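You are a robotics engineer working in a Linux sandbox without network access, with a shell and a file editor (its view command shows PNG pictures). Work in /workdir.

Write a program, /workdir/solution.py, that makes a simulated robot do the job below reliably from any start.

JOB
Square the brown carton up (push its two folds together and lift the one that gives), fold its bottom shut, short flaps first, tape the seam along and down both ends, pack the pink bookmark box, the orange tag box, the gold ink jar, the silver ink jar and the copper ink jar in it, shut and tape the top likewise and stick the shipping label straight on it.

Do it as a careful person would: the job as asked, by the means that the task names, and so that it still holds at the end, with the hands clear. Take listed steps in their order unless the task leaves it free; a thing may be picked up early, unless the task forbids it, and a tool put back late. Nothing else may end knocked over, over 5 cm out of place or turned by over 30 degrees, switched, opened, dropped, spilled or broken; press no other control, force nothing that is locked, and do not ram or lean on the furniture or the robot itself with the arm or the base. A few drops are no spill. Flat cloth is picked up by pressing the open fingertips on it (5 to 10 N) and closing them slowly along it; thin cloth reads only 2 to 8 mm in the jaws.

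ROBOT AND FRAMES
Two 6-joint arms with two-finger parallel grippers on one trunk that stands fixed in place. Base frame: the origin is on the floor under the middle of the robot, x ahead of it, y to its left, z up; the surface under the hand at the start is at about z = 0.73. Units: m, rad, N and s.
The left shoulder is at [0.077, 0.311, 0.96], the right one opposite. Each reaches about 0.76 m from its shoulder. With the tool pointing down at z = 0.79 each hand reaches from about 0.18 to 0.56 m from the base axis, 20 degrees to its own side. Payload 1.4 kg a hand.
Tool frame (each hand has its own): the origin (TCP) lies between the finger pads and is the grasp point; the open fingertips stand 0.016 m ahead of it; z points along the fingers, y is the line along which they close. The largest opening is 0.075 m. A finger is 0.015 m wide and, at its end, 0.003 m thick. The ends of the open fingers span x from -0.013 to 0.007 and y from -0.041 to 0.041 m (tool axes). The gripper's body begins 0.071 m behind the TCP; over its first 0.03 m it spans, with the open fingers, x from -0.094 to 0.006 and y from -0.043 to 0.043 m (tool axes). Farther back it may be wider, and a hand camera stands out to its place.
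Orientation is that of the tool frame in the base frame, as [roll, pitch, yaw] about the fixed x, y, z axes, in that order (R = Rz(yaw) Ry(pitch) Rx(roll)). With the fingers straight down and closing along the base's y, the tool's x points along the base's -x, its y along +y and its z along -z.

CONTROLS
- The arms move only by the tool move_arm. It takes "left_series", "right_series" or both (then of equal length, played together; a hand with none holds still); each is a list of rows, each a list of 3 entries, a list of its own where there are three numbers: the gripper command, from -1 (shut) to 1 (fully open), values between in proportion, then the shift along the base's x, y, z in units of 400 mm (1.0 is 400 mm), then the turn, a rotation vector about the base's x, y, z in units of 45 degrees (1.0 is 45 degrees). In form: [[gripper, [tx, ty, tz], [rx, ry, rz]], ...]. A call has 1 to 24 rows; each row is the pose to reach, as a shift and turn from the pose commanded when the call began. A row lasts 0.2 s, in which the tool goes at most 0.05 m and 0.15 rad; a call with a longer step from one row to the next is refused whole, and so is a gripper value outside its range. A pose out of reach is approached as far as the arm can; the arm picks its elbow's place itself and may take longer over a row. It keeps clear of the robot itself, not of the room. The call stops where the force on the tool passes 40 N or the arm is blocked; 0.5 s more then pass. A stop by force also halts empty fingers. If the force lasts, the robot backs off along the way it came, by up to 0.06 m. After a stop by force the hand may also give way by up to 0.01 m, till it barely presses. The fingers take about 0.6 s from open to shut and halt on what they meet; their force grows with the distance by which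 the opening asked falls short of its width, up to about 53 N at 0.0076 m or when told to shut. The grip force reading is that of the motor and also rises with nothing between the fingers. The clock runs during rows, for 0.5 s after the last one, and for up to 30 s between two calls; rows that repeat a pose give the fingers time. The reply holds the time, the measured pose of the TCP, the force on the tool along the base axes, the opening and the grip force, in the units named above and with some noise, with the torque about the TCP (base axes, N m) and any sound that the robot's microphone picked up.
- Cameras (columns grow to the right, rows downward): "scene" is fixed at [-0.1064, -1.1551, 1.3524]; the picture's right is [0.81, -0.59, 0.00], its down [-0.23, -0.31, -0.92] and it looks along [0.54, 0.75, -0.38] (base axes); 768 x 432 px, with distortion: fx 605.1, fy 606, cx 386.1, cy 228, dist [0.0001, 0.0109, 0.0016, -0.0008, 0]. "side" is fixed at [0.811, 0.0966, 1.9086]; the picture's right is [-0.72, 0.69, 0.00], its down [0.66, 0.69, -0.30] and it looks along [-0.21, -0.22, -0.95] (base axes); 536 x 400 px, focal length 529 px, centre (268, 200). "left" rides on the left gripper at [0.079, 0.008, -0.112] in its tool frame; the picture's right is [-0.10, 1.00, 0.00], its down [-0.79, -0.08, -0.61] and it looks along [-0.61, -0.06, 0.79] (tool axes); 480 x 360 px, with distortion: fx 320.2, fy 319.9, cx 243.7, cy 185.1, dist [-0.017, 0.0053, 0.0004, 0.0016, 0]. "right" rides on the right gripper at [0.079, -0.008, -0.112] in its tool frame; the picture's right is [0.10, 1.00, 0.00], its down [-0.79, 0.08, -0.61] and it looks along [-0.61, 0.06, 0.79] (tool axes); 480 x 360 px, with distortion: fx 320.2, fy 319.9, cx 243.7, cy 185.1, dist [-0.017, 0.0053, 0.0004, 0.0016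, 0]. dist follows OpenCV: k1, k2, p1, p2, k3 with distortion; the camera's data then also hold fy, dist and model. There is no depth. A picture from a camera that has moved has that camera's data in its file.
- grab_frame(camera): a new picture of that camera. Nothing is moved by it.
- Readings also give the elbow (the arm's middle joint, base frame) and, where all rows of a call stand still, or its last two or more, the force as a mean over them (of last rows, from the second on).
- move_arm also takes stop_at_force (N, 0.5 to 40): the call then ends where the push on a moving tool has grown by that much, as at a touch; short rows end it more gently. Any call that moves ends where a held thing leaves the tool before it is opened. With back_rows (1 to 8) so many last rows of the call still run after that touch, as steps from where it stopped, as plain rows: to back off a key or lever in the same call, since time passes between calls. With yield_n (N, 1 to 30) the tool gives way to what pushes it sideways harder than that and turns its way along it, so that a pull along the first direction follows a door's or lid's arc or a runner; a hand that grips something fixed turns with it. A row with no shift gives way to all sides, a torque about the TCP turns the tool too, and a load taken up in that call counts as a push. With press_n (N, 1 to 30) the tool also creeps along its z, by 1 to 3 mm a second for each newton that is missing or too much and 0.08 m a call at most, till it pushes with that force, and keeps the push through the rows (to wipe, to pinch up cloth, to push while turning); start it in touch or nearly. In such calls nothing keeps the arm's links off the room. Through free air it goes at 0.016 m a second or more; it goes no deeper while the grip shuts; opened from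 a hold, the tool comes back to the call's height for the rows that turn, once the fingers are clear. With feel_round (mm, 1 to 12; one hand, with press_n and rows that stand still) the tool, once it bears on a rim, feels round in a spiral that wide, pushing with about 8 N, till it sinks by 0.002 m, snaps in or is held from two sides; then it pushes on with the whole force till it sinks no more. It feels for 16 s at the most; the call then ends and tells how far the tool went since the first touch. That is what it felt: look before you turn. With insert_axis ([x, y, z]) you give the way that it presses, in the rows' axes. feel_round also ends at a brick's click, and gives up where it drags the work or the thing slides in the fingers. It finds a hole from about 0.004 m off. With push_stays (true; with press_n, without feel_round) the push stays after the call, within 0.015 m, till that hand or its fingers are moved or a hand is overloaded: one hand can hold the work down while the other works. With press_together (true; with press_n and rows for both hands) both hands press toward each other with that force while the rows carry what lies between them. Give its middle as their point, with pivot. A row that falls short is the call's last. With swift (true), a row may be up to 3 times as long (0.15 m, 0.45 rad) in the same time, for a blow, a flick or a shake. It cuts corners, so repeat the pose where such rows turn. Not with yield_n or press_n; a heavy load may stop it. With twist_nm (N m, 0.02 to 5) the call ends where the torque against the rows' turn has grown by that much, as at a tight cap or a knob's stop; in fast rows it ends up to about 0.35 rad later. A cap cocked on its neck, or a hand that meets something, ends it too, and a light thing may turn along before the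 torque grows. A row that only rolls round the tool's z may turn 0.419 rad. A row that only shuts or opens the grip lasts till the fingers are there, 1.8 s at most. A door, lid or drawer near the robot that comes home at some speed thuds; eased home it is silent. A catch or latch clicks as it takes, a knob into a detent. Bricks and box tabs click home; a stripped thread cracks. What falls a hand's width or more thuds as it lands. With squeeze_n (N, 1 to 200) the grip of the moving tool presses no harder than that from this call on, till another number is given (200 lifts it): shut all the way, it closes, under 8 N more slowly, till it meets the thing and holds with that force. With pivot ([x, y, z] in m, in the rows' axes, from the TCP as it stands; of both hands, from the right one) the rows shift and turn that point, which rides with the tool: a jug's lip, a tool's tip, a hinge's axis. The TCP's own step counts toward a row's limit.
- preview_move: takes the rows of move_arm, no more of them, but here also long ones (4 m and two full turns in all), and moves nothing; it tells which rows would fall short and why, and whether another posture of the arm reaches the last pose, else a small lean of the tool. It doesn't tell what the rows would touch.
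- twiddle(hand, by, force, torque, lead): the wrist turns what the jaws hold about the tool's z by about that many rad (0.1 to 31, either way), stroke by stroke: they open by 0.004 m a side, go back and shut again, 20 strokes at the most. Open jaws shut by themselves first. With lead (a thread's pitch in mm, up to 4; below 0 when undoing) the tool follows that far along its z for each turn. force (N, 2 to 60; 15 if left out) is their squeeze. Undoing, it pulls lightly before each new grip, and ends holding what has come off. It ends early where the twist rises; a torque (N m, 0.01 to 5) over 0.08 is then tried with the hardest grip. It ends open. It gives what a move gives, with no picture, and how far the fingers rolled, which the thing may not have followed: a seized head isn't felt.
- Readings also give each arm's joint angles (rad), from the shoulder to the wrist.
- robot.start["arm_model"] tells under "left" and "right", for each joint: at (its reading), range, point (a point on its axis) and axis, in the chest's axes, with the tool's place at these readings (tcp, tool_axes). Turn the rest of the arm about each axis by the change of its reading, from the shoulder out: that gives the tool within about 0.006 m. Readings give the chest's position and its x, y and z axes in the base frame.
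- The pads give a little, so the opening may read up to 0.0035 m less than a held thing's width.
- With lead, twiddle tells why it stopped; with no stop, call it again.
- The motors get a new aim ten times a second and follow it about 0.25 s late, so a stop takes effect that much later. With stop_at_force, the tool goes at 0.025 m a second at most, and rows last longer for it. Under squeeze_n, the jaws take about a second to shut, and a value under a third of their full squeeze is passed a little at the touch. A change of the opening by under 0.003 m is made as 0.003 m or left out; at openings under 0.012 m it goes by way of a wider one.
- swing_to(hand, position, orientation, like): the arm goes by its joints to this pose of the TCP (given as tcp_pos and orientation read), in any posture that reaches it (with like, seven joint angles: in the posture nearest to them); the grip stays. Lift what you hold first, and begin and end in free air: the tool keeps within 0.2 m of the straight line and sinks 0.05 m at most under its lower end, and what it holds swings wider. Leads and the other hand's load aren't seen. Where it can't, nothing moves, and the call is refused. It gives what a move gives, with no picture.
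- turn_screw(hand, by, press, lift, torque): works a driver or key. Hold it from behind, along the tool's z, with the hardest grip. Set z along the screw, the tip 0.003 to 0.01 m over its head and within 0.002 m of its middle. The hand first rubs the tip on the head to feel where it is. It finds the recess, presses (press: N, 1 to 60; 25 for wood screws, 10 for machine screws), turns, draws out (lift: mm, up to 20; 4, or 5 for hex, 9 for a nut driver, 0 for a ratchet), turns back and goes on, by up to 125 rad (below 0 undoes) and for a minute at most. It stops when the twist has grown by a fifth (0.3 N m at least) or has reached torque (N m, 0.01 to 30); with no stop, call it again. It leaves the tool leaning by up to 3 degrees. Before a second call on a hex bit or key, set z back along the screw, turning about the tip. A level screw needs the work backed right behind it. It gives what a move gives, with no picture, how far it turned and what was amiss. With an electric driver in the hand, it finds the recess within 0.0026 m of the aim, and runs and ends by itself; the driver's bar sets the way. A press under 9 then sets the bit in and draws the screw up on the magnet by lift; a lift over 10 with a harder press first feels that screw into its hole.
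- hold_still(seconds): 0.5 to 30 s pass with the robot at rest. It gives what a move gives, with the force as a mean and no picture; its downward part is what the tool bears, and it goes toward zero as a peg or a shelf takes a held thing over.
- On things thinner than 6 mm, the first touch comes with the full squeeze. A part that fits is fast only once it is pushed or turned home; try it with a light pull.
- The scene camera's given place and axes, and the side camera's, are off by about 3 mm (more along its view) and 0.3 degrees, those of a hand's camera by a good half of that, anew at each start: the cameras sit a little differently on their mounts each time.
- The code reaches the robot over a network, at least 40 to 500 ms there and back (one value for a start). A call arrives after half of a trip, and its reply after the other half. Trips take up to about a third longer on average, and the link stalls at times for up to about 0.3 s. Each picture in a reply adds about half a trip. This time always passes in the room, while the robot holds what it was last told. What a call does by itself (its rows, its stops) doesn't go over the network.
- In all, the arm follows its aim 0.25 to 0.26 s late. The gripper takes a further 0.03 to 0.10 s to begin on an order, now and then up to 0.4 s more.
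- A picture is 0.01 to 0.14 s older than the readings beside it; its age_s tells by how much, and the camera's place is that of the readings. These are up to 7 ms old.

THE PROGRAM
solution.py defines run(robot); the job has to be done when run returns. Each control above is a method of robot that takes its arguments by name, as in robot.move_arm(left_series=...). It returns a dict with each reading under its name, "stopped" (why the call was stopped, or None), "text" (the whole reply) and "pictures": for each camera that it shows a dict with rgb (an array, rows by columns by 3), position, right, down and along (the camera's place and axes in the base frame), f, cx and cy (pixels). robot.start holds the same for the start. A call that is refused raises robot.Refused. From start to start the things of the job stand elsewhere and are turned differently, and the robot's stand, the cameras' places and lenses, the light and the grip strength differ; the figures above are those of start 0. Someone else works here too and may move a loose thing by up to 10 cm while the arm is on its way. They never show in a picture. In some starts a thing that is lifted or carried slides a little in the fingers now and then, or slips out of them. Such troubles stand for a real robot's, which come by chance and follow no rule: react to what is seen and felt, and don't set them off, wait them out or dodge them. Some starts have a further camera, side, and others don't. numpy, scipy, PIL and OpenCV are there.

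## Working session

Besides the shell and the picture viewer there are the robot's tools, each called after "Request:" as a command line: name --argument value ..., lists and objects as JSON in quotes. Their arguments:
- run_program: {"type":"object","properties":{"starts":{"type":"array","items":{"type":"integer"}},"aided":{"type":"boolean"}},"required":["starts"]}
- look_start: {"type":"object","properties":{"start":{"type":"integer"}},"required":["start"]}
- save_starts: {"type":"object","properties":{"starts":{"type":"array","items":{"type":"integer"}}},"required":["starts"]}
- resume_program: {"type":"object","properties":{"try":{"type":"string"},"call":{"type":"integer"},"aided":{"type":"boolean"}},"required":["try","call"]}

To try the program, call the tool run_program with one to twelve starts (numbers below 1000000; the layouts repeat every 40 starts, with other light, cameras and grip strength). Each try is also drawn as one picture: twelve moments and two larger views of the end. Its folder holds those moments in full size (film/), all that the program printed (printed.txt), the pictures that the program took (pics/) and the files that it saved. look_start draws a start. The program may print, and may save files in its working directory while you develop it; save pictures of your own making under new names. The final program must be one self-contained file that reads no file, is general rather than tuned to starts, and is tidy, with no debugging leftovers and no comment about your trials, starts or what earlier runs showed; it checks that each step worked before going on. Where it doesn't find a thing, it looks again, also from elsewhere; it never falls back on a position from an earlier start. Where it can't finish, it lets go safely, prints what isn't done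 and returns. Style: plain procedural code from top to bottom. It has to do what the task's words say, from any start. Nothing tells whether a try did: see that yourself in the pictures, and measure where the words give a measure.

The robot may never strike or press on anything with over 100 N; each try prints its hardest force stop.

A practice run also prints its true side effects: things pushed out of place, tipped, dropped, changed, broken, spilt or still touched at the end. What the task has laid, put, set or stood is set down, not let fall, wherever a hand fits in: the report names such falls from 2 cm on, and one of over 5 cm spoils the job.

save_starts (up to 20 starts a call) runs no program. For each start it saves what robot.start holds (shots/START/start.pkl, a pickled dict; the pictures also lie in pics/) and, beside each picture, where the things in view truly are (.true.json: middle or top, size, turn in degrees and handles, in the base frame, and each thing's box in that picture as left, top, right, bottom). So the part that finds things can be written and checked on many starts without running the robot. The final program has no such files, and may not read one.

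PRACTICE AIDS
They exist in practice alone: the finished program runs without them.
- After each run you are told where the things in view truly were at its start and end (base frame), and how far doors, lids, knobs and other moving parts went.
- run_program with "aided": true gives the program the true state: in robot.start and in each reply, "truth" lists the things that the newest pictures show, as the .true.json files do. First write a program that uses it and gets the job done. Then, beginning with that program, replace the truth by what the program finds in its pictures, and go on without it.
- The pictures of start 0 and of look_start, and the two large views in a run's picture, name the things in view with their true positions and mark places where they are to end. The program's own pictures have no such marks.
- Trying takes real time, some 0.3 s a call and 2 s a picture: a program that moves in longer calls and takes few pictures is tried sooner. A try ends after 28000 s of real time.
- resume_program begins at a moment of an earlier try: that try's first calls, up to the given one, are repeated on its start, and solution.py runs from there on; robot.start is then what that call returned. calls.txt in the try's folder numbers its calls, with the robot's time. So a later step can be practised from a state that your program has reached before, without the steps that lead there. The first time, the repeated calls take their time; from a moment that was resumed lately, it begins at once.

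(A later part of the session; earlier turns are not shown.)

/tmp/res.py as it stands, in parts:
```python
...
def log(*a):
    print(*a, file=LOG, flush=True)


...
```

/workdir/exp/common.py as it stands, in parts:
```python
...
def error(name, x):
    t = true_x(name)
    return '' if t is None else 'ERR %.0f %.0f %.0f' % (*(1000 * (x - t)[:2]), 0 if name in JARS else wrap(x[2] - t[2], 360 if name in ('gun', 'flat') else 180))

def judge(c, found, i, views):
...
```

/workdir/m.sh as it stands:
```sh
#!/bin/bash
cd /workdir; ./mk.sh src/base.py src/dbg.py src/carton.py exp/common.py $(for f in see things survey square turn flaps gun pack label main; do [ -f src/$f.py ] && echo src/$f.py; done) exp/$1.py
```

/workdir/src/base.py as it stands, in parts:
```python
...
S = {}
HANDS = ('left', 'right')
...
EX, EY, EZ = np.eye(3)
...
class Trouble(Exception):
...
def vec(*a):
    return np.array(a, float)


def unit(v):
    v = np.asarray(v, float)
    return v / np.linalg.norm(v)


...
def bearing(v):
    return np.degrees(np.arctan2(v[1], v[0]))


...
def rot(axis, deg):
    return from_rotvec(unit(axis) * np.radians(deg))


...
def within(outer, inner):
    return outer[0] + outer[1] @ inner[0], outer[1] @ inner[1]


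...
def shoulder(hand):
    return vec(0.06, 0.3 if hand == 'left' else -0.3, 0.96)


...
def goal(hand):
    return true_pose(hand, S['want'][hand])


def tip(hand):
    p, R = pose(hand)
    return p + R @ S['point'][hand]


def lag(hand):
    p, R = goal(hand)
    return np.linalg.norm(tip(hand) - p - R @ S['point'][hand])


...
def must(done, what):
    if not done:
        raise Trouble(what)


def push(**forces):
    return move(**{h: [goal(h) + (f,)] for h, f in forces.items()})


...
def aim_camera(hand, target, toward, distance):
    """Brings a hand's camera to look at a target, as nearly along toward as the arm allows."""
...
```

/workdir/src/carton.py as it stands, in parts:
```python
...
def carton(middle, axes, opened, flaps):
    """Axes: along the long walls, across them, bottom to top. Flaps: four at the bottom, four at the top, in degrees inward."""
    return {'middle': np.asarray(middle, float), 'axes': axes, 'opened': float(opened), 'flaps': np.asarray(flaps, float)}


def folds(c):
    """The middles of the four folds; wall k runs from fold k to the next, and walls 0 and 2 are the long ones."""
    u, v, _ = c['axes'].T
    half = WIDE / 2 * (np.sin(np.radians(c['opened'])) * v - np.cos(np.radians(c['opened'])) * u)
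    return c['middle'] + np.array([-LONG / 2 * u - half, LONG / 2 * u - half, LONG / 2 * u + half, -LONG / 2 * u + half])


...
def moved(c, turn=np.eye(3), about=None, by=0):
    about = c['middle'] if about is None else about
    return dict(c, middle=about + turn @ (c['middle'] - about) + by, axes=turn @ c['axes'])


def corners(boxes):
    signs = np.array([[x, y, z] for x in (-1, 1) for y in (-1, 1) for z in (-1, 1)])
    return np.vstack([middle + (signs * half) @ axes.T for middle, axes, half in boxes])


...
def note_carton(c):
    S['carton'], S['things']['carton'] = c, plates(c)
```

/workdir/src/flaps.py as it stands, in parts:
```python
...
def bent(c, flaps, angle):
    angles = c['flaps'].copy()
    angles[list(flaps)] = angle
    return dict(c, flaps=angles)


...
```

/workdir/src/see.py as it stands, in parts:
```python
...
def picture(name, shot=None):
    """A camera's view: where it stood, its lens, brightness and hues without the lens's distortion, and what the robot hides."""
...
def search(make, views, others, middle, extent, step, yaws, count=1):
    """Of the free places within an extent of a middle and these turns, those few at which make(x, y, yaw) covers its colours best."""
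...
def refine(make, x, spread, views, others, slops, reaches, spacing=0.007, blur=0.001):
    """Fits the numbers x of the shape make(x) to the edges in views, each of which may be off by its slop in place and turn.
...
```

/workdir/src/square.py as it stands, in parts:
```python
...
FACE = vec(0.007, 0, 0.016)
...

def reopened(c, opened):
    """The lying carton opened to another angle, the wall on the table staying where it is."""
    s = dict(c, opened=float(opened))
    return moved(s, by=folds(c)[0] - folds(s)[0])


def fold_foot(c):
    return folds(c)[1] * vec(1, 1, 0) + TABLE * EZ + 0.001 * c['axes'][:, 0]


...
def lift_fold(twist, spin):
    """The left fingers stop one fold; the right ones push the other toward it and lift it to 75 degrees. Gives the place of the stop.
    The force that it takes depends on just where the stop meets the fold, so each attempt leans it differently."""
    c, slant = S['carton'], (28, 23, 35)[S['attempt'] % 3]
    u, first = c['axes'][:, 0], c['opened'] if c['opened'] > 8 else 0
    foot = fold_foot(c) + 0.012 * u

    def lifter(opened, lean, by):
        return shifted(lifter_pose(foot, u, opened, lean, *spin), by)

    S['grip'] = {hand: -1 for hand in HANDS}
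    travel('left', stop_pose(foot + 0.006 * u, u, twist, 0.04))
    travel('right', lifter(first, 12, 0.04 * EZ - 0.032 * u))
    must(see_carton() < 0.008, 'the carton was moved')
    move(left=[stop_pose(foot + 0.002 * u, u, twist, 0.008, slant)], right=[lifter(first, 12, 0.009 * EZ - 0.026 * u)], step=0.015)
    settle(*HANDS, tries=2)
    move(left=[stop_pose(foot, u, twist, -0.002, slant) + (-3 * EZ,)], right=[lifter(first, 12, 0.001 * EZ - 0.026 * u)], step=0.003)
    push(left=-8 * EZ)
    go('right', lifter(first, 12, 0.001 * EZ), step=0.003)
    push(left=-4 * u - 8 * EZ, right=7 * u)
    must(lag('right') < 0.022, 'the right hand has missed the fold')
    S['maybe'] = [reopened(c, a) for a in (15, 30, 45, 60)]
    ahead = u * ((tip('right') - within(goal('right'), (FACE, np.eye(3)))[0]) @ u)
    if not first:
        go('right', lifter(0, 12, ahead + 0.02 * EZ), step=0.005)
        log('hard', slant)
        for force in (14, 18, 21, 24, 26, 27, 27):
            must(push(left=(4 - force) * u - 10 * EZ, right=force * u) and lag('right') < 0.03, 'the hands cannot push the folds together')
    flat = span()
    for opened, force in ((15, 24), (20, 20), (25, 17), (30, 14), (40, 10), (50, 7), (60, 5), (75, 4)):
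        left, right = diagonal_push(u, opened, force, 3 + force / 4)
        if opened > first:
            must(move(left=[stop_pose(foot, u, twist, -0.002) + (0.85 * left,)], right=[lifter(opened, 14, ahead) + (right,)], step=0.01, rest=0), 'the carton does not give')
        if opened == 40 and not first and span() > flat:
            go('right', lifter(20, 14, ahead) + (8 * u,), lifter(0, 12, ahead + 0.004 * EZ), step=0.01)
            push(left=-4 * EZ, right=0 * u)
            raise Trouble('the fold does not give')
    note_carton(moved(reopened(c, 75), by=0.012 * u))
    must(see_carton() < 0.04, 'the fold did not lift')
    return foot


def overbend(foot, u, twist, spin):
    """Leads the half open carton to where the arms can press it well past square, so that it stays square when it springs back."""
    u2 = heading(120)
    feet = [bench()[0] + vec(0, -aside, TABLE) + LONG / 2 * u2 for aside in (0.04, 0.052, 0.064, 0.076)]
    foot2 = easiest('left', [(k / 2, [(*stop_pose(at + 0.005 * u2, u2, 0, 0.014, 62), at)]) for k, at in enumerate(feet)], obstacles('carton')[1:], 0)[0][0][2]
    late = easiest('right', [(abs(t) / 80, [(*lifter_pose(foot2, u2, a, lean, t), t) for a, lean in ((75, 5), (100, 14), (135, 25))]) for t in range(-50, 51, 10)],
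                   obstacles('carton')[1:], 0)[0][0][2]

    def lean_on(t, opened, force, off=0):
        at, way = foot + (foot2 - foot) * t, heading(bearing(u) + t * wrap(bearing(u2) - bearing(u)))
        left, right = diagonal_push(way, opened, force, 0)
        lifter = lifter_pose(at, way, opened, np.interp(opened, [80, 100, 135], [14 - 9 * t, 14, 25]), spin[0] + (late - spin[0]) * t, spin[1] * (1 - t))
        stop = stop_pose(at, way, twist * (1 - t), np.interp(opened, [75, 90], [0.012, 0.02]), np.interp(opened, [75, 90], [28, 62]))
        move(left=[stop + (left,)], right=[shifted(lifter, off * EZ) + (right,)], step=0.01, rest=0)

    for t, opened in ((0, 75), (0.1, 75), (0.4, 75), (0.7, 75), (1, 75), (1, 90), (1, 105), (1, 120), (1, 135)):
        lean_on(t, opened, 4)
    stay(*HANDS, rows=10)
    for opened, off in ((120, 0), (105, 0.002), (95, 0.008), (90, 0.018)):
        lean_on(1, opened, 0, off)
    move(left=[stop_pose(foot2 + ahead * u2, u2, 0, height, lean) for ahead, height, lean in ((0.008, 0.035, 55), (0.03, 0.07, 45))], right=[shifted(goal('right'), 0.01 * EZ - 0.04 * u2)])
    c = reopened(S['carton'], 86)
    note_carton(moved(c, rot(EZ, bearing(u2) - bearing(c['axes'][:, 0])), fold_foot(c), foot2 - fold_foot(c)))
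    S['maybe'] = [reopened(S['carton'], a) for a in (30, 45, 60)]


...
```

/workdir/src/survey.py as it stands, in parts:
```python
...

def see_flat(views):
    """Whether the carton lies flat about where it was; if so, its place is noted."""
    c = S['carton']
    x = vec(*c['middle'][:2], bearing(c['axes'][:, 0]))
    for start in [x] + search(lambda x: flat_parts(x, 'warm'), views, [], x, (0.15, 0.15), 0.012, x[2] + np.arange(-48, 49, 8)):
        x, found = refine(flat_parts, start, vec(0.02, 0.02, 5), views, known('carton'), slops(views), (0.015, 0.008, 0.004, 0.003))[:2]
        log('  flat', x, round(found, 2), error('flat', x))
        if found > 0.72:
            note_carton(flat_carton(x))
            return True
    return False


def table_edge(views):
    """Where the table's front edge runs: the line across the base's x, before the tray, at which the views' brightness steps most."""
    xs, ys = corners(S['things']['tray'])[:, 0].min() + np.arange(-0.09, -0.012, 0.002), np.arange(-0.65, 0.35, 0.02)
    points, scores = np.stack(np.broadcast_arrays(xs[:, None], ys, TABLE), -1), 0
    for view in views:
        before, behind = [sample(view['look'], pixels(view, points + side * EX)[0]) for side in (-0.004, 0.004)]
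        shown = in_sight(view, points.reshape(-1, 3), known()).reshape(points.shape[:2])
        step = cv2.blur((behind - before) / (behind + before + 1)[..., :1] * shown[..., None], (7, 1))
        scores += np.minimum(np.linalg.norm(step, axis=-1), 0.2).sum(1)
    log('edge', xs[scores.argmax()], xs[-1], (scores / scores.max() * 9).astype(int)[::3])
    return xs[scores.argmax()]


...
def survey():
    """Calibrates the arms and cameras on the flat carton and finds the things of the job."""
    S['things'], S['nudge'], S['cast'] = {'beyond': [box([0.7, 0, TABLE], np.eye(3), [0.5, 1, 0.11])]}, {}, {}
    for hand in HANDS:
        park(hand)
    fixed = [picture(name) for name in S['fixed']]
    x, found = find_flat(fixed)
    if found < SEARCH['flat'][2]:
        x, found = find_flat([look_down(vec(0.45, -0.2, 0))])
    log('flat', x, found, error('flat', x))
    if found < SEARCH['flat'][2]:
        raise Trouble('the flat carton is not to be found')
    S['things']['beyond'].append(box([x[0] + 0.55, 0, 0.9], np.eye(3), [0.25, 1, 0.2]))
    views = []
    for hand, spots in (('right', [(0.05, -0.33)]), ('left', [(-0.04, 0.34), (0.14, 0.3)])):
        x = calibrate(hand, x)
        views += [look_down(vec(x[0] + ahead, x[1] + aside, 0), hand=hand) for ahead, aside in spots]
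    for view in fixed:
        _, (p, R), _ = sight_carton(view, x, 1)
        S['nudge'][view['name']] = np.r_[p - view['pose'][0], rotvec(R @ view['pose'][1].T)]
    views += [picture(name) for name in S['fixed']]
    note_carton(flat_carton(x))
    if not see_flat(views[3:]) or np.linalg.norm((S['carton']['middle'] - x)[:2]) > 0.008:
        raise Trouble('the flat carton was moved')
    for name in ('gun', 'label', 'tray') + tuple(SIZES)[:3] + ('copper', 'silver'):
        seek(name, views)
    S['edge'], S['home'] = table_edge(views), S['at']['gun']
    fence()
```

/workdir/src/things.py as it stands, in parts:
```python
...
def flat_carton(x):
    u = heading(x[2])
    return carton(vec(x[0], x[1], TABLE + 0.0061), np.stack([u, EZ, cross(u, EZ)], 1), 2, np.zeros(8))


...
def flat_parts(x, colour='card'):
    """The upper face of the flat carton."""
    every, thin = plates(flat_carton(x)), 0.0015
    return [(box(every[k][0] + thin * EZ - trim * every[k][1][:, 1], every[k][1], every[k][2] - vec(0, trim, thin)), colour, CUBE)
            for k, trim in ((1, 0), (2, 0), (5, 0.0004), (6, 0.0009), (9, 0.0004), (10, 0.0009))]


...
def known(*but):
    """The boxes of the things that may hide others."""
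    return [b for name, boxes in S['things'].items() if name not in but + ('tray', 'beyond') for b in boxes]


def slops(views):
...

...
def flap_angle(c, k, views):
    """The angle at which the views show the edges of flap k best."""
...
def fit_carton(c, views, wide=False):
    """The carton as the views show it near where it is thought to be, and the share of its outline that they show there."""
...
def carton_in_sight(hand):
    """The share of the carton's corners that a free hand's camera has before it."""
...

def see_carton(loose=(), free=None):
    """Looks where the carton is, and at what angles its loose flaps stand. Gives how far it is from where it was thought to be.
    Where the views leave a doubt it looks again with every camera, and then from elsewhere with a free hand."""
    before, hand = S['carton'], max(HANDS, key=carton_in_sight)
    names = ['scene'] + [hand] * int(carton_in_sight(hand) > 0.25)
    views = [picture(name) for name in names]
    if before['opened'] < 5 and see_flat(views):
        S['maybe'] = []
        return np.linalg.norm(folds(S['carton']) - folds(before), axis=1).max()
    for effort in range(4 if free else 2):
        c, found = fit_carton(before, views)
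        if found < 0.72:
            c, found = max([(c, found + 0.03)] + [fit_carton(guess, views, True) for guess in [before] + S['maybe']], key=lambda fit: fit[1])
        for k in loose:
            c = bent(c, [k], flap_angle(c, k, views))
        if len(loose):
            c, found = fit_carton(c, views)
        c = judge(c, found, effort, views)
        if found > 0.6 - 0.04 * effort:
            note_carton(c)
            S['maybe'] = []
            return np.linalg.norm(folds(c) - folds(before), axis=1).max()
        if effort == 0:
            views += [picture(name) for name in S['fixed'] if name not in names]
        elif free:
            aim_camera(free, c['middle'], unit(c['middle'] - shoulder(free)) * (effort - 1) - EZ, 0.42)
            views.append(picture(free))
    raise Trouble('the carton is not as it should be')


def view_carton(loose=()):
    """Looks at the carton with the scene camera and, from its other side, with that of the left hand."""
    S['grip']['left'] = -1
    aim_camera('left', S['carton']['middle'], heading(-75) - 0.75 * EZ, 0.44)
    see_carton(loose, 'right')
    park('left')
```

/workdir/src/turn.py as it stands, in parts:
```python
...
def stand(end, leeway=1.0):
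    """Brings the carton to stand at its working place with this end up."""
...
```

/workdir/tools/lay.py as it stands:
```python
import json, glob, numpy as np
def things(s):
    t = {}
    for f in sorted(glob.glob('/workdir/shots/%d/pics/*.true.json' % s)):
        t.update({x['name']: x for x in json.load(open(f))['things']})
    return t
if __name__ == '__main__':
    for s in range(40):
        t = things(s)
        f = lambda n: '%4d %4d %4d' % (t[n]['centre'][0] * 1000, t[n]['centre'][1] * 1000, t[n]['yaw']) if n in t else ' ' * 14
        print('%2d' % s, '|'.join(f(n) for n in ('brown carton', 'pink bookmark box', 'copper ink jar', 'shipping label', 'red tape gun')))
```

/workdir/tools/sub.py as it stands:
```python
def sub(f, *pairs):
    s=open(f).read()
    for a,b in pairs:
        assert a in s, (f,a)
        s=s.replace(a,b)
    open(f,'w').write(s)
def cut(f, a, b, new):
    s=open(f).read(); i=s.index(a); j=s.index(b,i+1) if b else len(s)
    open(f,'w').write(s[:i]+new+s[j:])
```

```bash
cd /workdir; python3 - <<'E'
exec(open('tools/sub.py').read())
sub('src/square.py', ('''    push(left=-4 * u - 8 * EZ, right=7 * u)
    must(lag('right') < 0.022, 'the right hand has missed the fold')
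    S['maybe'] = [reopened(c, a) for a in (15, 30, 45, 60)]
    ahead = u * ((tip('right') - within(goal('right'), (FACE, np.eye(3)))[0]) @ u)
    if not first:
''', '''    if not first:
        push(left=-4 * u - 8 * EZ, right=7 * u)
        must(lag('right') < 0.022, 'the right hand has missed the fold')
        ahead = u * ((tip('right') - within(goal('right'), (FACE, np.eye(3)))[0]) @ u)
'''), ("    foot = fold_foot(c) + 0.012 * u\n\n    def lifter", "    foot, ahead = fold_foot(c) + 0.012 * u, 0 * u\n\n    def lifter"),
 ("    must(see_carton() < 0.04, 'the fold did not lift')", "    must(see_carton() < 0.06 and S['carton']['opened'] > 55, 'the fold did not lift')"),
 ("    S['maybe'] = [reopened(S['carton'], a) for a in (30, 45, 60)]\n", ""))
cut('src/square.py', "def reopened(", "def fold_foot(", "")
sub('src/carton.py', ("def corners(boxes):", '''def reopened(c, opened):
    """The lying carton opened to another angle, the wall on the table staying where it is."""
    s = dict(c, opened=float(opened))
    return moved(s, by=folds(c)[0] - folds(s)[0])


def corners(boxes):'''))
cut('src/things.py', "def see_carton(", "def view_carton(", '''def guesses(c, effort):
    """What may have become of the carton, if it is not as it was thought to be."""
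    sheared = [reopened(c, angle) for angle in range(15, 125, 18)] if c['axes'][2, 1] > 0.9 and c['flaps'].max() < 25 else []
    return [c] + S['maybe'] + sheared + [moved(c, rot(EZ, turn)) for turn in (-85, 85) if effort]


def see_carton(loose=(), free=None):
    """Looks where the carton is, and at what angles its loose flaps stand. Gives how far it is from where it was thought to be.
    Where the views leave a doubt it looks again with every camera, and then from elsewhere with a free hand."""
    before, hand = S['carton'], max(HANDS, key=carton_in_sight)
    names = ['scene'] + [hand] * int(carton_in_sight(hand) > 0.25)
    views = [picture(name) for name in names]
    for effort in range(4 if free else 2):
        c, found = fit_flat(views) if before['opened'] < 5 else fit_carton(before, views)
        if found < 0.72:
            fits = [(c, found + 0.03)] + [fit_carton(guess, views, True) for guess in guesses(before, effort)]
            c, found = max(fits + [fit_flat(views) for _ in range(5 <= before['opened'] and before['axes'][2, 1] > 0.9)], key=lambda fit: fit[1])
        for k in loose:
            c = bent(c, [k], flap_angle(c, k, views))
        if len(loose):
            c, found = fit_carton(c, views)
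        c = judge(c, found, effort, views)
        if found > 0.62 - 0.04 * effort:
            note_carton(c)
            S['maybe'] = []
            return np.linalg.norm(folds(c) - folds(before), axis=1).max()
        if effort == 0:
            views += [picture(name) for name in S['fixed'] if name not in names]
        elif free:
            aim_camera(free, c['middle'], unit(c['middle'] - shoulder(free)) * (effort - 1) - EZ, 0.42)
            views.append(picture(free))
    raise Trouble('the carton is not as it should be')


''')
cut('src/survey.py', "def see_flat(", "def table_edge(", '''def fit_flat(views):
    """The carton as it would lie flat about where it was, and the share of its outline that the views show there."""
    c = S['carton']
    x, best = vec(*c['middle'][:2], bearing(c['axes'][:, 0])), (c, 0)
    for start in [x] + search(lambda x: flat_parts(x, 'warm'), views, [], x, (0.15, 0.15), 0.012, x[2] + np.arange(-48, 49, 8)):
        x, found = refine(flat_parts, start, vec(0.02, 0.02, 5), views, known('carton'), slops(views), (0.015, 0.008, 0.004, 0.003))[:2]
        log('  flat', x, round(found, 2), error('flat', x))
        best = max(best, (flat_carton(x), found), key=lambda fit: fit[1])
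        if found > 0.72:
            break
    return best


''')
sub('src/survey.py', ('''    if not see_flat(views[3:]) or np.linalg.norm((S['carton']['middle'] - x)[:2]) > 0.008:
        raise Trouble('the flat carton was moved')
''', '''    c, found = fit_flat(views[3:])
    must(found > 0.66 and np.linalg.norm((c['middle'] - x)[:2]) < 0.008, 'the flat carton was moved')
    note_carton(c)
'''))
E
grep -n "see_flat" -r src tools/*.py exp/common.py; grep -h "^  flat" runs/103*/log.txt runs/102*/log.txt | awk '{for(i=1;i<=NF;i++) if($i=="ERR") print $(i-1)}' | sort -n | head -30 | tr '\n' ' '
```

```text
tools/dry.py:40:    G['see_flat']=lambda views: S['carton']['opened']<5
0.1 0.12 0.26 0.28 0.31 0.48 0.48 0.5 0.5 0.5 0.61 0.62 0.67 0.68 0.71 0.72 0.73 0.73 0.78 0.79 0.79 0.8 0.8 0.8 0.82 0.82 0.83 0.83 0.84 0.85 
```

```bash
cd /workdir; python3 - <<'E'
exec(open('tools/sub.py').read())
sub('src/things.py', ('''            fits = [(c, found + 0.03)] + [fit_carton(guess, views, True) for guess in guesses(before, effort)]
            c, found = max(fits + [fit_flat(views) for _ in range(5 <= before['opened'] and before['axes'][2, 1] > 0.9)], key=lambda fit: fit[1])
''', '''            fits = [(c, found + 0.03)] + [fit_carton(guess, views, True) for guess in guesses(before, effort) if guess['opened'] >= 5]
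            if before['opened'] >= 5 and before['axes'][2, 1] > 0.9:
                fits.append(fit_flat(views))
            c, found = max(fits, key=lambda fit: fit[1] + 0.1 * (fit[0]['opened'] < 5))
'''))
sub('tools/dry.py', ("G['see_flat']=lambda views: S['carton']['opened']<5", "G['fit_flat']=lambda views: (S['carton'], 0.9)"))
E
cat tools/dry.py; cat src/pack.py
```

```text
"""dry.py layouts...: plays solution.py with an ideal arm and ideal eyes to find errors and reach problems"""
import sys, os, pickle, copy, io, re, time, numpy as np, contextlib
from scipy.spatial.transform import Rotation as Ro
sys.path.insert(0, '/workdir/tools')
os.makedirs('/tmp/dry%d'%os.getpid(), exist_ok=True); os.chdir('/tmp/dry%d'%os.getpid())
from lay import things
LAY=pickle.load(open('/workdir/v/layouts.pkl','rb'))
class Robot:
    class Refused(Exception): pass
    def __init__(s, n):
        s.start = pickle.load(open('/workdir/shots/%d/start.pkl' % n, 'rb')); s.n = 0
        s.now = copy.deepcopy({k: v for k, v in s.start.items() if k != 'pictures'})
    def reply(s):
        s.n += 1
        return dict(s.now, stopped=None, text='', pictures={})
    def move_arm(s, **k):
        s.now=dict(s.now)
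        for h in ('left', 'right'):
            rows = k.get(h + '_series')
            if not rows: continue
            assert 1 <= len(rows) <= 24
            p,R=G['forward'](h,G['S']['want'][h]); s.now[h+'_tcp_pos']=list(p); s.now[h+'_orientation']=list(Ro.from_matrix(R).as_euler('xyz'))
            s.now[h + '_gripper_width'] = max(s.w, (rows[-1][0] + 1) * .0375); n = len(rows)
        s.now['t'] += .2 * n + .5
        return s.reply()
    def hold_still(s, seconds): return s.reply()
    def grab_frame(s, camera): return dict(s.reply(), pictures={camera: s.start['pictures']['scene']})
def one(n, show):
    global G
    G={}; exec(compile(open(os.environ.get('SOL','/workdir/solution.py')).read(),'solution.py','exec'),G); S=G['S']; r=Robot(n); r.w=.003; L=LAY[n]; lines=[]
    G['log']=lambda *a: lines.append(' '.join(map(str,a))); G['trace']=G['mark']=G['dump']=lambda *a: None
    def survey():
        for h in G['HANDS']: G['park'](h)
        G['note_carton'](G['flat_carton'](L['flat']))
        for k in ('tray','gun','label','pink','orange','gold','silver','copper'): G['note'](k,L[k])
        S['edge'],S['home']=L['edge'],L['gun']; S['own']=S['carton']
        G['fence']()
    G['STEPS'][0]=('survey',survey,())
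    G['picture']=lambda name: None
    G['fit_flat']=lambda views: (S['carton'], 0.9)
    def see(loose=(),free=None):
        if not S['taken']: r.w=.003
        G['note_carton'](G['level'](S['carton'])); return 0
    G['flap_angle']=lambda c,k,v: c['flaps'][k]
    G['see_carton']=see; G['tape_shows']=lambda *a: True; G['find_label']=G['label_berth']
    def recheck(name,hand): r.w=.0218 if name=='gun' else G['SIZES'][name][1]-.001; return np.zeros(3),np.eye(3)
    G['recheck']=recheck; G['seek']=lambda name,views: G['note'](name,S['at'][name]); G['fit_thing']=lambda name,x,views,rise=0:(x,2)
    lo=G['let_off']
    def let_off(h): lo(h); r.w=.003
    G['let_off']=let_off
    rt=G['roller_to']
    def roller_to(place,lean,force,**kw):
        d=rt(place,lean,force,**kw); f=np.linalg.norm(force)
        if min(abs(f-2.5),abs(f-4))<.01:
            S['creep']=S.get('creep',0)+1
            if S['creep']%6==0: return d+.016*force/f
        return d
    G['roller_to']=roller_to; G['TRIES']=1
    for k,v in PATCH.items(): exec(v,G)
    out=io.StringIO(); t0=time.time()
    with contextlib.redirect_stdout(out): G['run'](r)
    costs=[]
    for l in lines:
        m=re.match(r'(.*?) ?cost ([-0-9. inf]*[0-9f])',l)
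        if m: costs.append((m.group(1).split(' ')[0][:2]+''.join(m.group(1).split(' ')[1:2])[:2],max(float(x) for x in m.group(2).split())))
        m=re.match(r'travel (.)\w+ (-[0-9.]+)',l)
        if m and float(m.group(2))<-.004: costs.append(('TR'+m.group(1),-1000*float(m.group(2))))
    print('%2d'%n,'%dc %ds %.0fs'%(r.n,r.now['t'],time.time()-t0),' '.join('%s:%.0f'%c for c in costs if c[1]>LIM),out.getvalue().split('Not done')[0].replace('The carton is packed, taped and labelled.','').replace('\n',' '),flush=True)
    if show: open('/tmp/drylog.txt','w').write('\n'.join(lines))
LIM=float(os.environ.get('LIM',4)); PATCH={'a':os.environ['PATCH']} if 'PATCH' in os.environ else {}
if __name__=='__main__':
    ns=[int(a) for a in sys.argv[1:]]
    for n in ns: one(n,len(ns)==1)


# ---------------------------------------------------------------- packing

SIZES = {'pink': vec(0.16, 0.056, 0.024), 'orange': vec(0.11, 0.055, 0.032),
         'gold': vec(0.039, 0.039, 0.04), 'silver': vec(0.039, 0.039, 0.04), 'copper': vec(0.039, 0.039, 0.04)}
JARS = ('gold', 'silver', 'copper')
# Where each thing goes: along the seam, across it and above the floor. The near end stays free for its flap to be creased.
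BERTHS = {'pink': vec(0.02, 0.039, 0), 'orange': vec(0.05, -0.026, 0),
          'gold': vec(0.078, 0.033, 0.024), 'silver': vec(0.034, 0.033, 0.024), 'copper': vec(0.066, -0.026, 0.032)}
FLOOR = TABLE + 2 * CARD


def item_holds(name, leans, rolls=(0,), offsets=(0,)):
    """Tool poses on a thing, in its own frame; the hand leans toward its camera, which is on the thing's -x side."""
    depth = SIZES[name][2] / 2 - (0.016 if name == 'pink' else 0.019)
    holds = [tip_at(vec(offset, 0, depth + 0.02 * abs(np.sin(np.radians(roll)))), rot(EX, roll) @ rot(EY, -lean) @ frame(-EZ, -EX))
             for lean in leans for roll in rolls for offset in offsets]
    return np.array([h[0] for h in holds]), np.array([h[1] for h in holds])


def spins(name):
    """The turns about the upright that leave a thing as it is."""
    return np.array([rot(EZ, a) for a in range(0, 360, 15 if name in JARS else 180)])


def lift_costs(hand, name, place, axes, holds):
    """For each hold and each spin, the tool's pose on a thing that stands at a place, and what speaks against it."""
    A = axes @ spins(name)
    p, R = place + np.einsum('sij,hj->hsi', A, holds[0]), A[None] @ holds[1][:, None]
    flat, opening = (p.reshape(-1, 3), R.reshape(-1, 3, 3)), min(SIZES[name][1] + 0.022, 0.075)
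    cost = sum(pose_costs(hand, flat[0] + rise * EZ, flat[1], obstacles(name)[1:], None, opening) for rise in (0.003, 0.06))
    cost = cost + 300 * np.maximum(TABLE + 0.035 - (flat[0] + flat[1] @ vec(0.079, 0, -0.115))[:, 2], 0)
    return p, R, cost.reshape(p.shape[:2])


def shaft(c):
    """The open carton's walls and flaps as thick blocks, with the axes along and across its seam."""
    along = seam(c, 1)[1]
    A, high = np.stack([along, cross(EZ, along), EZ], 1), (TALL + FLAP) / 2
    middle = c['middle'] * vec(1, 1, 0) + (TABLE + high) * EZ
    return A, [box(middle + side * (half + 0.1) * A[:, i], A, np.r_[np.roll([0.1, 0.3], i), high]) for i, half in enumerate((LONG / 2, WIDE / 2)) for side in (-1, 1)]


def berth_ways(name, holds):
    """For each hold, the easiest way out of the carton from the thing's berth: its cost and the tool's poses."""
    c = S['carton']
    A, walls = shaft(c)
    size, best = SIZES[name], [(np.inf, None)] * len(holds[0])
    foot = c['middle'] * vec(1, 1, 0) + FLOOR * EZ + A @ BERTHS[name]
    shape, packed = hand_shape('right', size[1] + 0.004)[16:], [S['things'][n][0] for n in SIZES if n != name and n in S['things']]
    rises = np.linspace(0, FLOOR + TALL + FLAP + 0.008 - foot[2], 12)
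    for roll, yaw in [(roll * np.sign(BERTHS[name][1]), yaw) for roll in (5, 10, 15, 20, 25) for yaw in ((-8, 0, 8) if name in JARS else (0,))]:
        B = A @ rot(EX, roll) @ rot(EZ, yaw)
        middle = foot + (np.abs(B[2]) @ size / 2) * EZ - np.sin(np.radians(roll)) * size[2] / 2 * A[:, 1]
        for slant, lean in ((0, 0), (0.3, 0), (0, 12)):
            turn = np.array([rot(cross(foot - shoulder('right'), EZ), np.interp(rise, [0.075, 0.18], [0, lean])) @ B for rise in rises])
            R = turn[:, None] @ holds[1]
            p = middle + holds[0] @ turn.swapaxes(1, 2) + rises[:, None, None] * (EZ * (1 - slant) + slant * R[0, :, :, 2] / R[0, :, 2:, 2])
            q = joints('right', p, R)
            middles, radii, _ = arm_balls('right', q, shape)
            clear = (np.minimum(gaps(middles, walls + obstacles('carton', *SIZES)), gaps(middles, packed + walls[:1]) + 0.012) - radii).min((0, 2))
            cost = (np.maximum(0.016 - clear, 0) / 0.004) ** 2 + (np.maximum(0.2 - slack(q).min(0), 0) / 0.1) ** 2 + (roll / 25) ** 2 + lean / 50
            cost[slack(q).min(0) < 0.04] = np.inf
            best = [min(old, (cost[i], list(zip(p[:, i], R[:, i]))), key=lambda b: b[0]) for i, old in enumerate(best)]
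    return best


def packing_holds(name):
    return item_holds(name, range(-6, 49, 3)) if name in JARS else item_holds(name, range(0, 41, 4), offsets=(-0.015, 0, 0.015))


def surface(place, axes, size):
    """The height of what a thing would stand on there, or None if it is not all on the table or all in the tray."""
    feet = place + np.array([[x, y, 0] for x in (-0.5, 0, 0.5) for y in (-0.5, 0.5)]) * size @ axes.T
    middle, tray, half = S['things']['tray'][0]
    inside = (half[:2] - np.abs((feet - middle) @ tray)[:, :2]).min(1)
    if inside.min() > 0.016:
        return TABLE + 0.004
    if inside.max() < -0.01 and feet[:, 0].min() > S['edge'] + 0.008:
        return TABLE


def relay_plan(hand, name, goodness):
    """Where a hand had best put a thing for the right one to pack it: cost, the tool's poses at both places, and the thing's new place and turn."""
    place, axes, half = S['things'][name][0]
    if name in JARS:
        holds = item_holds(name, range(0, 55, 9))
    else:
        holds = item_holds(name, range(-30, 51, 10), (-14, -7, 0, 7, 14) if name == 'orange' else (-6, 0, 6), (0,) if name == 'orange' else (-0.025, 0, 0.025))
    p, R, take = lift_costs(hand, name, place, axes, holds)
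    take += (4 * (holds[1][:, 2, 1] / 0.24) ** 2 + 30 * np.abs((holds[0] + holds[1] @ TIP)[:, 0]))[:, None]
    if take.min() > 40:
        return np.inf, hand, None, None, None
    others, spots = [b for n, boxes in S['things'].items() if n not in (name, 'tray') for b in boxes], []
    for x in np.arange(0.27, 0.56, 0.02):
        for y in np.arange(-0.12, 0.16, 0.02):
            for yaw in (0,) if name in JARS else range(-30, 91, 15):
                A = rot(EZ, yaw)
                z = surface(vec(x, y, 0), A, 2 * half)
                if z and gaps(vec(x, y, z + half[2]) + np.linspace(-1, 1, 5)[:, None] * (half[0] - half[1]) * A[:, 0], others).min() > half[1] + 0.018:
                    reach = [np.linalg.norm((vec(x, y, 0) - shoulder(h))[:2]) for h in HANDS]
                    spots.append((max((reach[0] - 0.03) * (hand == 'left'), reach[1], 0.4) + 0.0003 * abs(yaw - 20), vec(x, y, z + half[2]), A))
    best, spots = (np.inf, hand, None, None, None), sorted(spots, key=lambda s: s[0])
    for _, spot, A in spots[:60:5 if name in JARS else 2]:
        p2, R2, put = lift_costs(hand, name, spot, A, holds)
        i = (take.min(1) + put.min(1)).argmin()
        cost = take[i].min() + put[i].min() + (lift_costs('right', name, spot, A, packing_holds(name))[2].min(1) + goodness).min()
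        if cost < best[0]:
            best = cost, hand, (p[i, take[i].argmin()], R[i, take[i].argmin()]), (p2[i, put[i].argmin()], R2[i, put[i].argmin()]), vec(*spot[:2], bearing(A[:, 0]))
    return best


def pick(hand, name, at):
    """Takes a thing up with the tool at this pose."""
    open_to(hand, min(SIZES[name][1] + 0.022, 0.075))
    travel(hand, shifted(at, 0.05 * EZ))
    settle(hand, tries=2)
    off = recheck(name, hand)
    must(off, 'the %s was moved' % TITLES[name])
    at, (place, axes, half) = within(off, at), S['things'][name][0]
    go(hand, shifted(at, 0.022 * EZ), step=0.015, rest=0)
    go(hand, at, step=0.006)
    settle(hand, tries=1)
    must(abs(grip(hand, 0, rows=5, squeeze_n=25) - SIZES[name][1] + 0.001) < 0.005, 'the fingers missed the %s' % TITLES[name])
    del S['things'][name]
    line = place + np.linspace(-1, 1, 5)[:, None] * (half[0] - half[1]) * axes[:, 0]
    S['held'][hand] = np.c_[(line - at[0]) @ at[1], np.full(5, half[2])]
    S['load'][hand], S['taken'][hand] = vec(0, 0, 0.016, 0.8), (name, at)
    must(go(hand, shifted(at, 0.06 * EZ), step=0.015), 'the %s slipped from the fingers' % TITLES[name])


def release(hand, name, at, opening):
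    S['load'][hand] = np.zeros(4)
    go(hand, shifted(at, -0.002 * EZ), step=0.004)
    must(width(hand) > SIZES[name][1] - 0.01, 'the %s slipped from the fingers' % TITLES[name])
    grip(hand, SIZES[name][1] + opening)
    let_off(hand)


def pack(name):
    """Puts a thing into the carton with the right hand; where that cannot take it well, it is brought nearer first."""
    if name not in S['things']:
        seek(name, [picture(camera) for camera in S['fixed']])
    view_carton()
    holds = packing_holds(name)
    ways = berth_ways(name, holds)
    goodness = np.array([w[0] for w in ways])
    p, R, cost = lift_costs('right', name, *S['things'][name][0][:2], holds)
    if (cost.min(1) + goodness).min() > goodness.min() + 1.5:
        total, hand, take, put, spot = min((relay_plan(hand, name, goodness) for hand in HANDS), key=lambda relay: relay[0])
        log('relay', hand[0] + name, 'cost %.1f' % (total - goodness.min()), spot)
        if total < (cost.min(1) + goodness).min() + 2:
            park('right')
            pick(hand, name, take)
            travel(hand, shifted(put, 0.05 * EZ))
            go(hand, shifted(put, 0.012 * EZ), step=0.015)
            settle(hand, tries=1)
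            release(hand, name, put, 0.02)
            go(hand, shifted(put, 0.05 * EZ), step=0.02)
            note(name, spot)
            park('left')
            p, R, cost = lift_costs('right', name, *S['things'][name][0][:2], holds)
    i, j = np.unravel_index((cost + goodness[:, None]).argmin(), cost.shape)
    way = ways[i][1]
    log('pack', name, 'cost %.1f %.1f' % (cost[i, j], goodness[i]))
    if cost[i, j] + goodness[i] > 60:
        del S['things'][name]
        raise Trouble('the %s is out of reach' % TITLES[name])
    pick('right', name, (p[i, j], R[i, j]))
    travel('right', way[-1])
    settle('right', tries=2)
    go('right', *way[-2:5:-1], step=0.015)
    settle('right', tries=1)
    go('right', *way[5:0:-1], step=0.012)
    release('right', name, way[0], 0.009)
    go('right', *way[1:], step=0.012)
    S['packed'].append(name)
    A = shaft(S['carton'])[0]
    note(name, vec(*(S['carton']['middle'] + A @ BERTHS[name])[:2], bearing(A[:, 0])), FLOOR - TABLE + BERTHS[name][2])
    t = truth().get(NAMES[name])
    log('packed', name, t and ((1000 * (t['centre'] - S['carton']['middle']) @ A).round(0), t['centre'][2], t['tilt'], wrap(t['yaw'] - bearing(A[:, 0]), 180)))
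```

```bash
cd /workdir; cat src/gun.py src/label.py
```

```text
# ---------------------------------------------------------------- the tape gun

ROLLER, ROLLER_RADIUS = vec(0.104, -0.051, 0), 0.012
GUN_BALLS = np.array([[0, 0, 0, 0.056], [0.104, -0.051, 0.013, 0.014], [0.104, -0.051, -0.013, 0.014], [0.08, -0.035, 0, 0.024]]
                     + [[x, -0.025, 0, 0.018] for x in (-0.125, -0.15, -0.175)])


def lying_gun(x):
    """The gun's frame: the roll's middle, x along the handle to the nose, z along the roll's axis."""
    return placed(x, TABLE + 0.029)


def gun_hold(side, slant, tilt=0):
    """The tool's pose on the handle, in the gun's frame; its camera is toward the nose where side is 1."""
    return tip_at(vec(-0.08, -0.025, 0) - 0.016 * rot(EX, tilt) @ EZ, rot(EX, tilt) @ rot(EY, -slant) @ frame(-EZ, side * EX))


def gun_at(roller, toward, lean):
    """The gun in use: its handle leans from upright by lean, toward the end where the tape is torn off."""
    G = rot(cross(toward, EZ), lean) @ np.stack([-EZ, toward, cross(toward, EZ)], 1)
    return roller - G @ ROLLER, G


def beyond(outer, inner):
    """The frame in which inner is the pose that outer is in the base frame."""
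    R = outer[1] @ inner[1].T
    return outer[0] - R @ inner[0], R


def grasp_gun(side, slant, tilt=0):
    """Takes the gun by its handle and lifts it a little, unless it has been moved. Taken with a tilt, it comes to lie square in the fingers."""
    open_to('right', 0.05)
    travel('right', shifted(within(lying_gun(S['at']['gun']), gun_hold(side, slant, tilt)), 0.055 * EZ))
    settle('right', tries=1)
    if not recheck('gun', 'right'):
        return False
    start = within(lying_gun(S['at']['gun']), gun_hold(side, slant, tilt))
    go('right', shifted(start, 0.015 * EZ), step=0.02)
    go('right', start, step=0.005)
    settle('right', tries=1)
    must(0.015 < grip('right', 0, rows=5, squeeze_n=200) < 0.028 + abs(tilt) / 4000, 'the fingers missed the tape gun')
    S['hold'], S['taken']['right'] = beyond((np.zeros(3), np.eye(3)), gun_hold(side, slant)), ('gun', start)
    S['held']['right'] = np.c_[S['hold'][0] + GUN_BALLS[:, :3] @ S['hold'][1].T, GUN_BALLS[:, 3]]
    S['load']['right'] = np.r_[S['hold'][0] + S['hold'][1] @ vec(-0.01, -0.015, 0), 4.5]
    S['things'].pop('gun')
    must(go('right', shifted(start, (0.04 + abs(tilt) / 1000) * EZ), step=0.015), 'the tape gun slipped from the fingers')
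    return True


def drop_gun(x):
    """Lays the gun down at a place and turn."""
    end = beyond(lying_gun(x), S['hold'])
    travel('right', shifted(end, 0.04 * EZ))
    go('right', shifted(end, 0.012 * EZ), step=0.02)
    S['load']['right'] = np.zeros(4)
    go('right', end, step=0.004)
    grip('right', 0.05)
    let_off('right')
    go('right', shifted(end, 0.055 * EZ))
    note('gun', x)


def shift_gun(x):
    """Brings the gun to a place and turn, unless it lies about there; where no one hold will do for the whole turn, in stages."""
    if 'gun' not in S['things']:
        seek('gun', [picture(name) for name in S['fixed']])
    for _ in range(6):
        now, boxes, ways = S['at']['gun'], obstacles('gun')[1:], []
        turn = wrap(x[2] - now[2])
        if np.linalg.norm((now - x)[:2]) < 0.02 and abs(turn) < 8:
            return
        for extra, rest in [(0, 0)] + [(15 + abs(rest) / 10, rest) for rest in range(-120, 121, 20) if 0 < abs(rest) < abs(turn) - 10]:
            there = lying_gun(x - rest * EZ)
            if not rest or (gaps(there[0] + GUN_BALLS[:, :3] @ there[1].T, boxes) - GUN_BALLS[:, 3]).min() > 0.02:
                for hold in [(side, slant, tilt) for side in (-1, 1) for slant in (-30, -15, 0, 12, 22, 32, 45) for tilt in range(-30, 31, 10)]:
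                    ends = within(lying_gun(now), gun_hold(*hold)), within(there, gun_hold(*hold[:2]))
                    ways.append((extra + abs(hold[1] - 22) / 30 + abs(hold[2]) / 3, [shifted(end, rise * EZ) + (hold, rest) for end in ends for rise in (0.005, 0.055)]))
        way, cost = easiest('right', ways, boxes, 0.05)
        log('shift gun', 'cost %.1f' % cost, way[0][2:])
        if cost > 80:
            del S['things']['gun']
            raise Trouble('the tape gun is out of reach')
        if grasp_gun(*way[0][2]):
            drop_gun(x - way[0][3] * EZ)
            recheck('gun', 'right')
    raise Trouble('the tape gun does not come to lie where it should')


def gun_rest():
    """Where the gun lies between its uses, so that it can be taken the right way round for taping."""
    return vec(max(0.45, S['edge'] + 0.08), min(-0.56, bench()[0][1] - 0.31), 45)


def roller_to(place, lean, force, **kw):
    along = seam(S['carton'], 0)[1]
    if not go('right', beyond(gun_at(place, along, lean), S['hold']) + (force,), **kw):
        raise Trouble('the tape gun was stopped')
    return tip('right') - place


def roll_face(start, ahead, into, stations):
    """Rolls along a face of the carton through stations of distance, lean and force. Gives the start anew, on the face as it was felt."""
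    for gone, lean, force in stations:
        sunk = roller_to(start + gone * ahead, lean, force * into, step=0.012) @ into
        log('     off %.0f' % (1000 * gone), (1000 * (tip('right') - start - gone * ahead) @ shaft(S['carton'])[0]).round(0))
        must(sunk < 0.025, 'the tape gun has left the carton')
        start = start + np.sign(sunk) * np.clip(abs(sunk) - 0.003, 0, 0.008) * into
    return start


def round_edge(edge, ahead, into, lean, force, fall, clear):
    """Creeps on till the roller sinks round an edge by fall, or is clear of it, and gives the start on the next face.
    Close to the edge it presses only with this force, since the soft arm leaps round it and a long leap tears the tape."""
    for gone in np.arange(-0.018, 0.036, 0.0045):
        close = (tip('right') - edge) @ ahead > -0.015
        sunk = roller_to(edge + gone * ahead, lean, (force if close else 4.5) * into, step=0.012) @ into
        past = (tip('right') - edge) @ ahead
        log('     edge %.0f past %.0f sunk %.0f' % (1000 * gone, 1000 * past, 1000 * sunk), close)
        if sunk > fall or past > clear:
            return edge + past * ahead + ROLLER_RADIUS * into
    raise Trouble('the tape gun did not come round the carton\'s edge')


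def tape(end):
    """One stroke: up the far wall, along the seam and down the near wall, where the tape is torn off."""
    must(grasp_gun(1, 22) or grasp_gun(1, 22), 'the tape gun keeps moving')
    middle, along = seam(S['carton'], end)
    S['point']['right'] = S['hold'][0] + S['hold'][1] @ ROLLER
    across = cross(EZ, along)
    start = middle + (LONG / 2 + CARD + ROLLER_RADIUS) * along + 0.004 * across - 0.055 * EZ
    travel('right', beyond(gun_at(start + 0.045 * along + 0.06 * EZ, along, 0), S['hold']))
    roller_to(start + 0.03 * along - 0.006 * EZ, -10, 0 * EZ, step=0.02)
    settle('right', tries=1)
    roller_to(start + 0.01 * along - 0.004 * EZ, -10, 0 * EZ, step=0.008, rest=0)
    start = roll_face(start, EZ, -along, [(0.004, -10, 5), (0.019, -10, 5)])
    S['heard'] = ''
    start = roll_face(start, EZ, -along, [(0.031, -10, 5)])
    start = round_edge(start + 0.055 * EZ, EZ, -along, -9, 2.2, 0.015, 0.015)
    start = roll_face(start + 0.003 * across, -along, -EZ, [(0.007, -3, 5), (0.016, 0, 8), (0.035, 8, 8), (0.07, 10, 8), (0.113, 12, 8)])
    lift_off('left', 0.03 * EZ - 0.01 * along)
    stroke = [beyond(gun_at(middle - s * along + z * EZ, along, lean), S['hold']) for s, z, lean in ((0, 0.012, 12), (0.06, 0.012, 32), (0.12, 0.012, 50), (0.13, -0.06, 54))]
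    bear('left', [middle + s * along + 0.058 * across for s in (-0.045, -0.03, -0.015)], 16, [joints('right', *pose) for pose in stroke])
    mark('steady')
    start = roll_face(start, -along, -EZ, [(0.143, 23, 8), (0.173, 35, 8), (0.198, 45, 7)])
    start = round_edge(start - (LONG + 0.005) * along, -along, -EZ, 47, 4, 0.007, 1)
    torn = 'snap' in S['heard']
    for depth, lean in ((0.009, 50), (0.015, 53), (0.025, 54), (0.037, 54), (0.05, 54)):
        miss = roller_to(start - depth * EZ, lean, 5 * along, step=0.012)
        log('     near', depth, (1000 * miss @ shaft(S['carton'])[0]).round(0), 'F', (S['last']['right_wrist_force'] @ shaft(S['carton'])[0]).round(0))
    start = start - depth * EZ
    roller_to(start - 0.004 * along, 54, 0 * EZ, rest=0)
    roller_to(start - 0.05 * along + 0.015 * EZ, 54, 0 * EZ, step=0.008)
    go('right', shifted(goal('right'), 0.09 * EZ))
    lift_off('left')
    S['point']['right'] = TIP
    log('heard', S['heard'].replace('None', ''))
    park('left')
    drop_gun(gun_rest())
    must(not torn, 'the tape tore')


def tape_shows(view, at, along, across):
    """Whether a strip as wide as the tape stands out by its hue near a place on the carton; None where the view does not show that place."""
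    points = at + np.arange(-24, 25)[:, None] * 0.002 * across + vec(-0.004, 0, 0.004)[:, None, None] * along
    hue = np.where(in_sight(view, points[1], []), sample(view['hues'], pixels(view, points)[0]).mean(0) @ vec(1.3, 0.7), np.nan)
    rises = np.array([[np.mean(hue[m + side * np.arange(5, 10)] - hue[m + side * np.arange(14, 19)]) for side in (-1, 1)] for m in range(18, 31)])
    return max(rises.min(1).max(), (-rises).min(1).max()) > 0.09 if np.isfinite(rises).all() else None


def check_tape(end):
    """Looks at the seam and at both ends of the carton, each with the nearer hand."""
    (middle, along), views = seam(S['carton'], end), [picture('scene')]
    across = cross(EZ, along)
    for hand, out in (('right', along), ('left', -along)):
        S['grip'][hand] = -1
        aim_camera(hand, middle + LONG / 2 * out - 0.02 * EZ, -out - 0.8 * EZ, 0.27)
        views.append(picture(hand))
        park(hand)
        wall = [tape_shows(views[-1], middle + (LONG / 2 + CARD) * out - depth * EZ, EZ, across) for depth in (0.018, 0.032)]
        log('  tape wall', hand, wall)
        must(False not in wall, 'the tape does not run down both ends')
    top = [tape_shows(view, middle + s * along, along, across) for view in views for s in np.linspace(-0.09, 0.09, 7)]
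    log('  tape top', top)
    must(top.count(True) >= top.count(False), 'the tape does not cover the seam')


def seal(end):
    """Folds the end that is up shut and tapes it."""
    flaps = range(4 * end, 4 * end + 4)
    if S['carton']['flaps'][flaps].max() >= 25:
        view_carton(flaps)
    shift_gun(gun_rest())
    stand(end, 1.2)
    fold_flaps(end)
    mark('shut')
    tape(end)
    view_carton()
    check_tape(end)


# ---------------------------------------------------------------- the label

LABEL, BITE = vec(0.1, 0.076, 0), 0.015


def label_hold(place, axes, hold, tilt, by=(0, 0, 0)):
    """The tool's pose on the near end of a label that lies at a place."""
    return tip_at(place + axes @ (vec(BITE - LABEL[0] / 2, 0, 0) + by), axes @ rot(EY, tilt) @ hold)


def label_berth():
    middle, along = seam(S['carton'], 1)
    across = cross(EZ, along)
    return middle + 0.028 * across, np.stack([along, across, EZ], 1)


def take_label():
    """The left hand draws the label off its feeder, with a hold in which it can also lay it on the carton."""
    park('right')
    view_carton()
    seek('label', [look_down(S['at']['label'], hand='left')])
    fed, berth = placed(S['at']['label'], TABLE + 0.075), label_berth()
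    holds = [rot(EZ, yaw) @ frame(EX, side * EY) for yaw in range(-40, 41, 10) for side in (-1, 1)]
    ways = [(abs(hold[1, 2]), [label_hold(*fed, hold, 12, (back, 0, 0)) + (hold,) for back in (-0.05, -0.004)]
             + [label_hold(*berth, hold, tilt, (0, 0, up)) + (hold,) for tilt, up in ((12, 0.06), (25, 0.008))]) for hold in holds]
    way, cost = easiest('left', ways, obstacles('label') + S['things']['label'][:1], 0.01)
    hold = S['bite'] = way[0][2]
    log('label', 'cost %.1f' % cost, hold[:, 2], hold[:, 0])
    open_to('left', 0.03)
    travel('left', way[0][:2])
    settle('left')
    go('left', label_hold(*fed, hold, 12), step=0.01)
    settle('left', tries=2)
    grip('left', 0, rows=4, squeeze_n=200)
    go('left', *[label_hold(*fed, hold, 12, by) for by in ((-0.02, 0, 0.004), (-0.06, 0, 0.015))], step=0.006)
    go('left', label_hold(*fed, hold, 12, (-0.11, 0, 0.05)), step=0.012)
    must(width('left') > 0.00005, 'the fingers missed the label')


def lay_label():
    """The left hand lays the label on the carton, and lets go of it once the right one holds it down."""
    berth, hold = label_berth(), S['bite']
    must(width('left') > 0.00005, 'the label is not in the fingers')
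    S['held']['left'] = np.array([[x, 0, z, 0.02] for x in (-0.02, 0.02) for z in (0.04, 0.085)])
    travel('left', label_hold(*berth, hold, 12, (0, 0, 0.08)))
    settle('left')
    mark('over')
    for tilt, by in ((12, (0.004, 0, 0.045)), (12, (0.003, 0, 0.025)), (18, (0.001, 0, 0.012)), (25, (0, 0, 0.004))):
        go('left', label_hold(*berth, hold, tilt, by), step=0.006)
    let_off('left')
    settle('left', tries=1)
    bear('right', [berth[0] + 0.02 * berth[1][:, 0]], 6, [S['want']['left']])
    open_to('left', 0.012)
    go('left', label_hold(*berth, hold, 25, (0, 0, 0.009)), rest=3)
    go('left', label_hold(*berth, hold, 25, (-0.05, 0, 0.01)), step=0.005)
    go('left', label_hold(*berth, hold, 25, (-0.07, 0, 0.04)))
    park('left')
    lift_off('right')


def find_label():
    """The place and axes of the label on the carton."""
    place, axes = label_berth()
    aim_camera('right', place - 0.02 * axes[:, 1], -EZ, 0.3)
    views = [picture('right')]

    def make(x):
        return [part(placed(x, place[2]), np.zeros(3), LABEL / 2 + 0.0002, 'white')]

    guesses = search(make, views, [], place, (0.06, 0.06), 0.008, bearing(axes[:, 0]) + np.arange(-40, 41, 8), 2) + [vec(*place[:2], bearing(axes[:, 0]))]
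    x, found = max([refine(make, x, vec(0.02, 0.02, 10), views, [], slops(views), (0.01, 0.006, 0.004, 0.003))[:2] for x in guesses], key=lambda fit: fit[1])
    log('  label', x, place, bearing(axes[:, 0]), 'found %.2f' % found, error('label', x))
    must(found > 0.35, 'the label is not on the carton')
    return placed(x, place[2])


def rub_label():
    """Strokes the label from its middle outward with the right fingertips."""
    place, axes = find_label()
    ends = [place + axes @ (LABEL * vec(a, b, 0) / 2 * 0.8) for a, b in ((-1, 0), (-1, 1), (1, 1), (1, 0), (1, -1), (-1, -1))]
    cost = np.max([pose_costs('right', *touching(at + rise * EZ, tool_axes(), -EZ), obstacles('carton'), None, 0, plates(S['carton']))
                   for at in ends for rise in (0, 0.02)], 0) + 3 * (1 + tool_axes()[:, 2, 2]) ** 2
    R = tool_axes()[cost.argmin()]
    log('rub', 'cost %.1f' % cost.min())
    travel('right', touching(place + 0.03 * EZ, R, -EZ))
    for at in ends:
        start = (2 * place + at) / 3 - 0.3 * (at - place) @ axes[:, 0] * axes[:, 0]
        go('right', touching(start + 0.015 * EZ, R, -EZ), touching(start + 0.003 * EZ, R, -EZ), touching(start, R, -EZ) + (-5 * EZ,),
           touching(at, R, -EZ), touching(at + 0.015 * EZ, R, -EZ) + (0 * EZ,), step=0.01, rest=0)
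    lift_off('right')
    see_carton(free='right')
    askew = wrap(bearing(find_label()[1][:, 0]) - bearing(S['carton']['axes'][:, 0]), 180)
    if abs(askew) > 10:
        print('Not done: the label is stuck on %.0f degrees askew.' % abs(askew))
```

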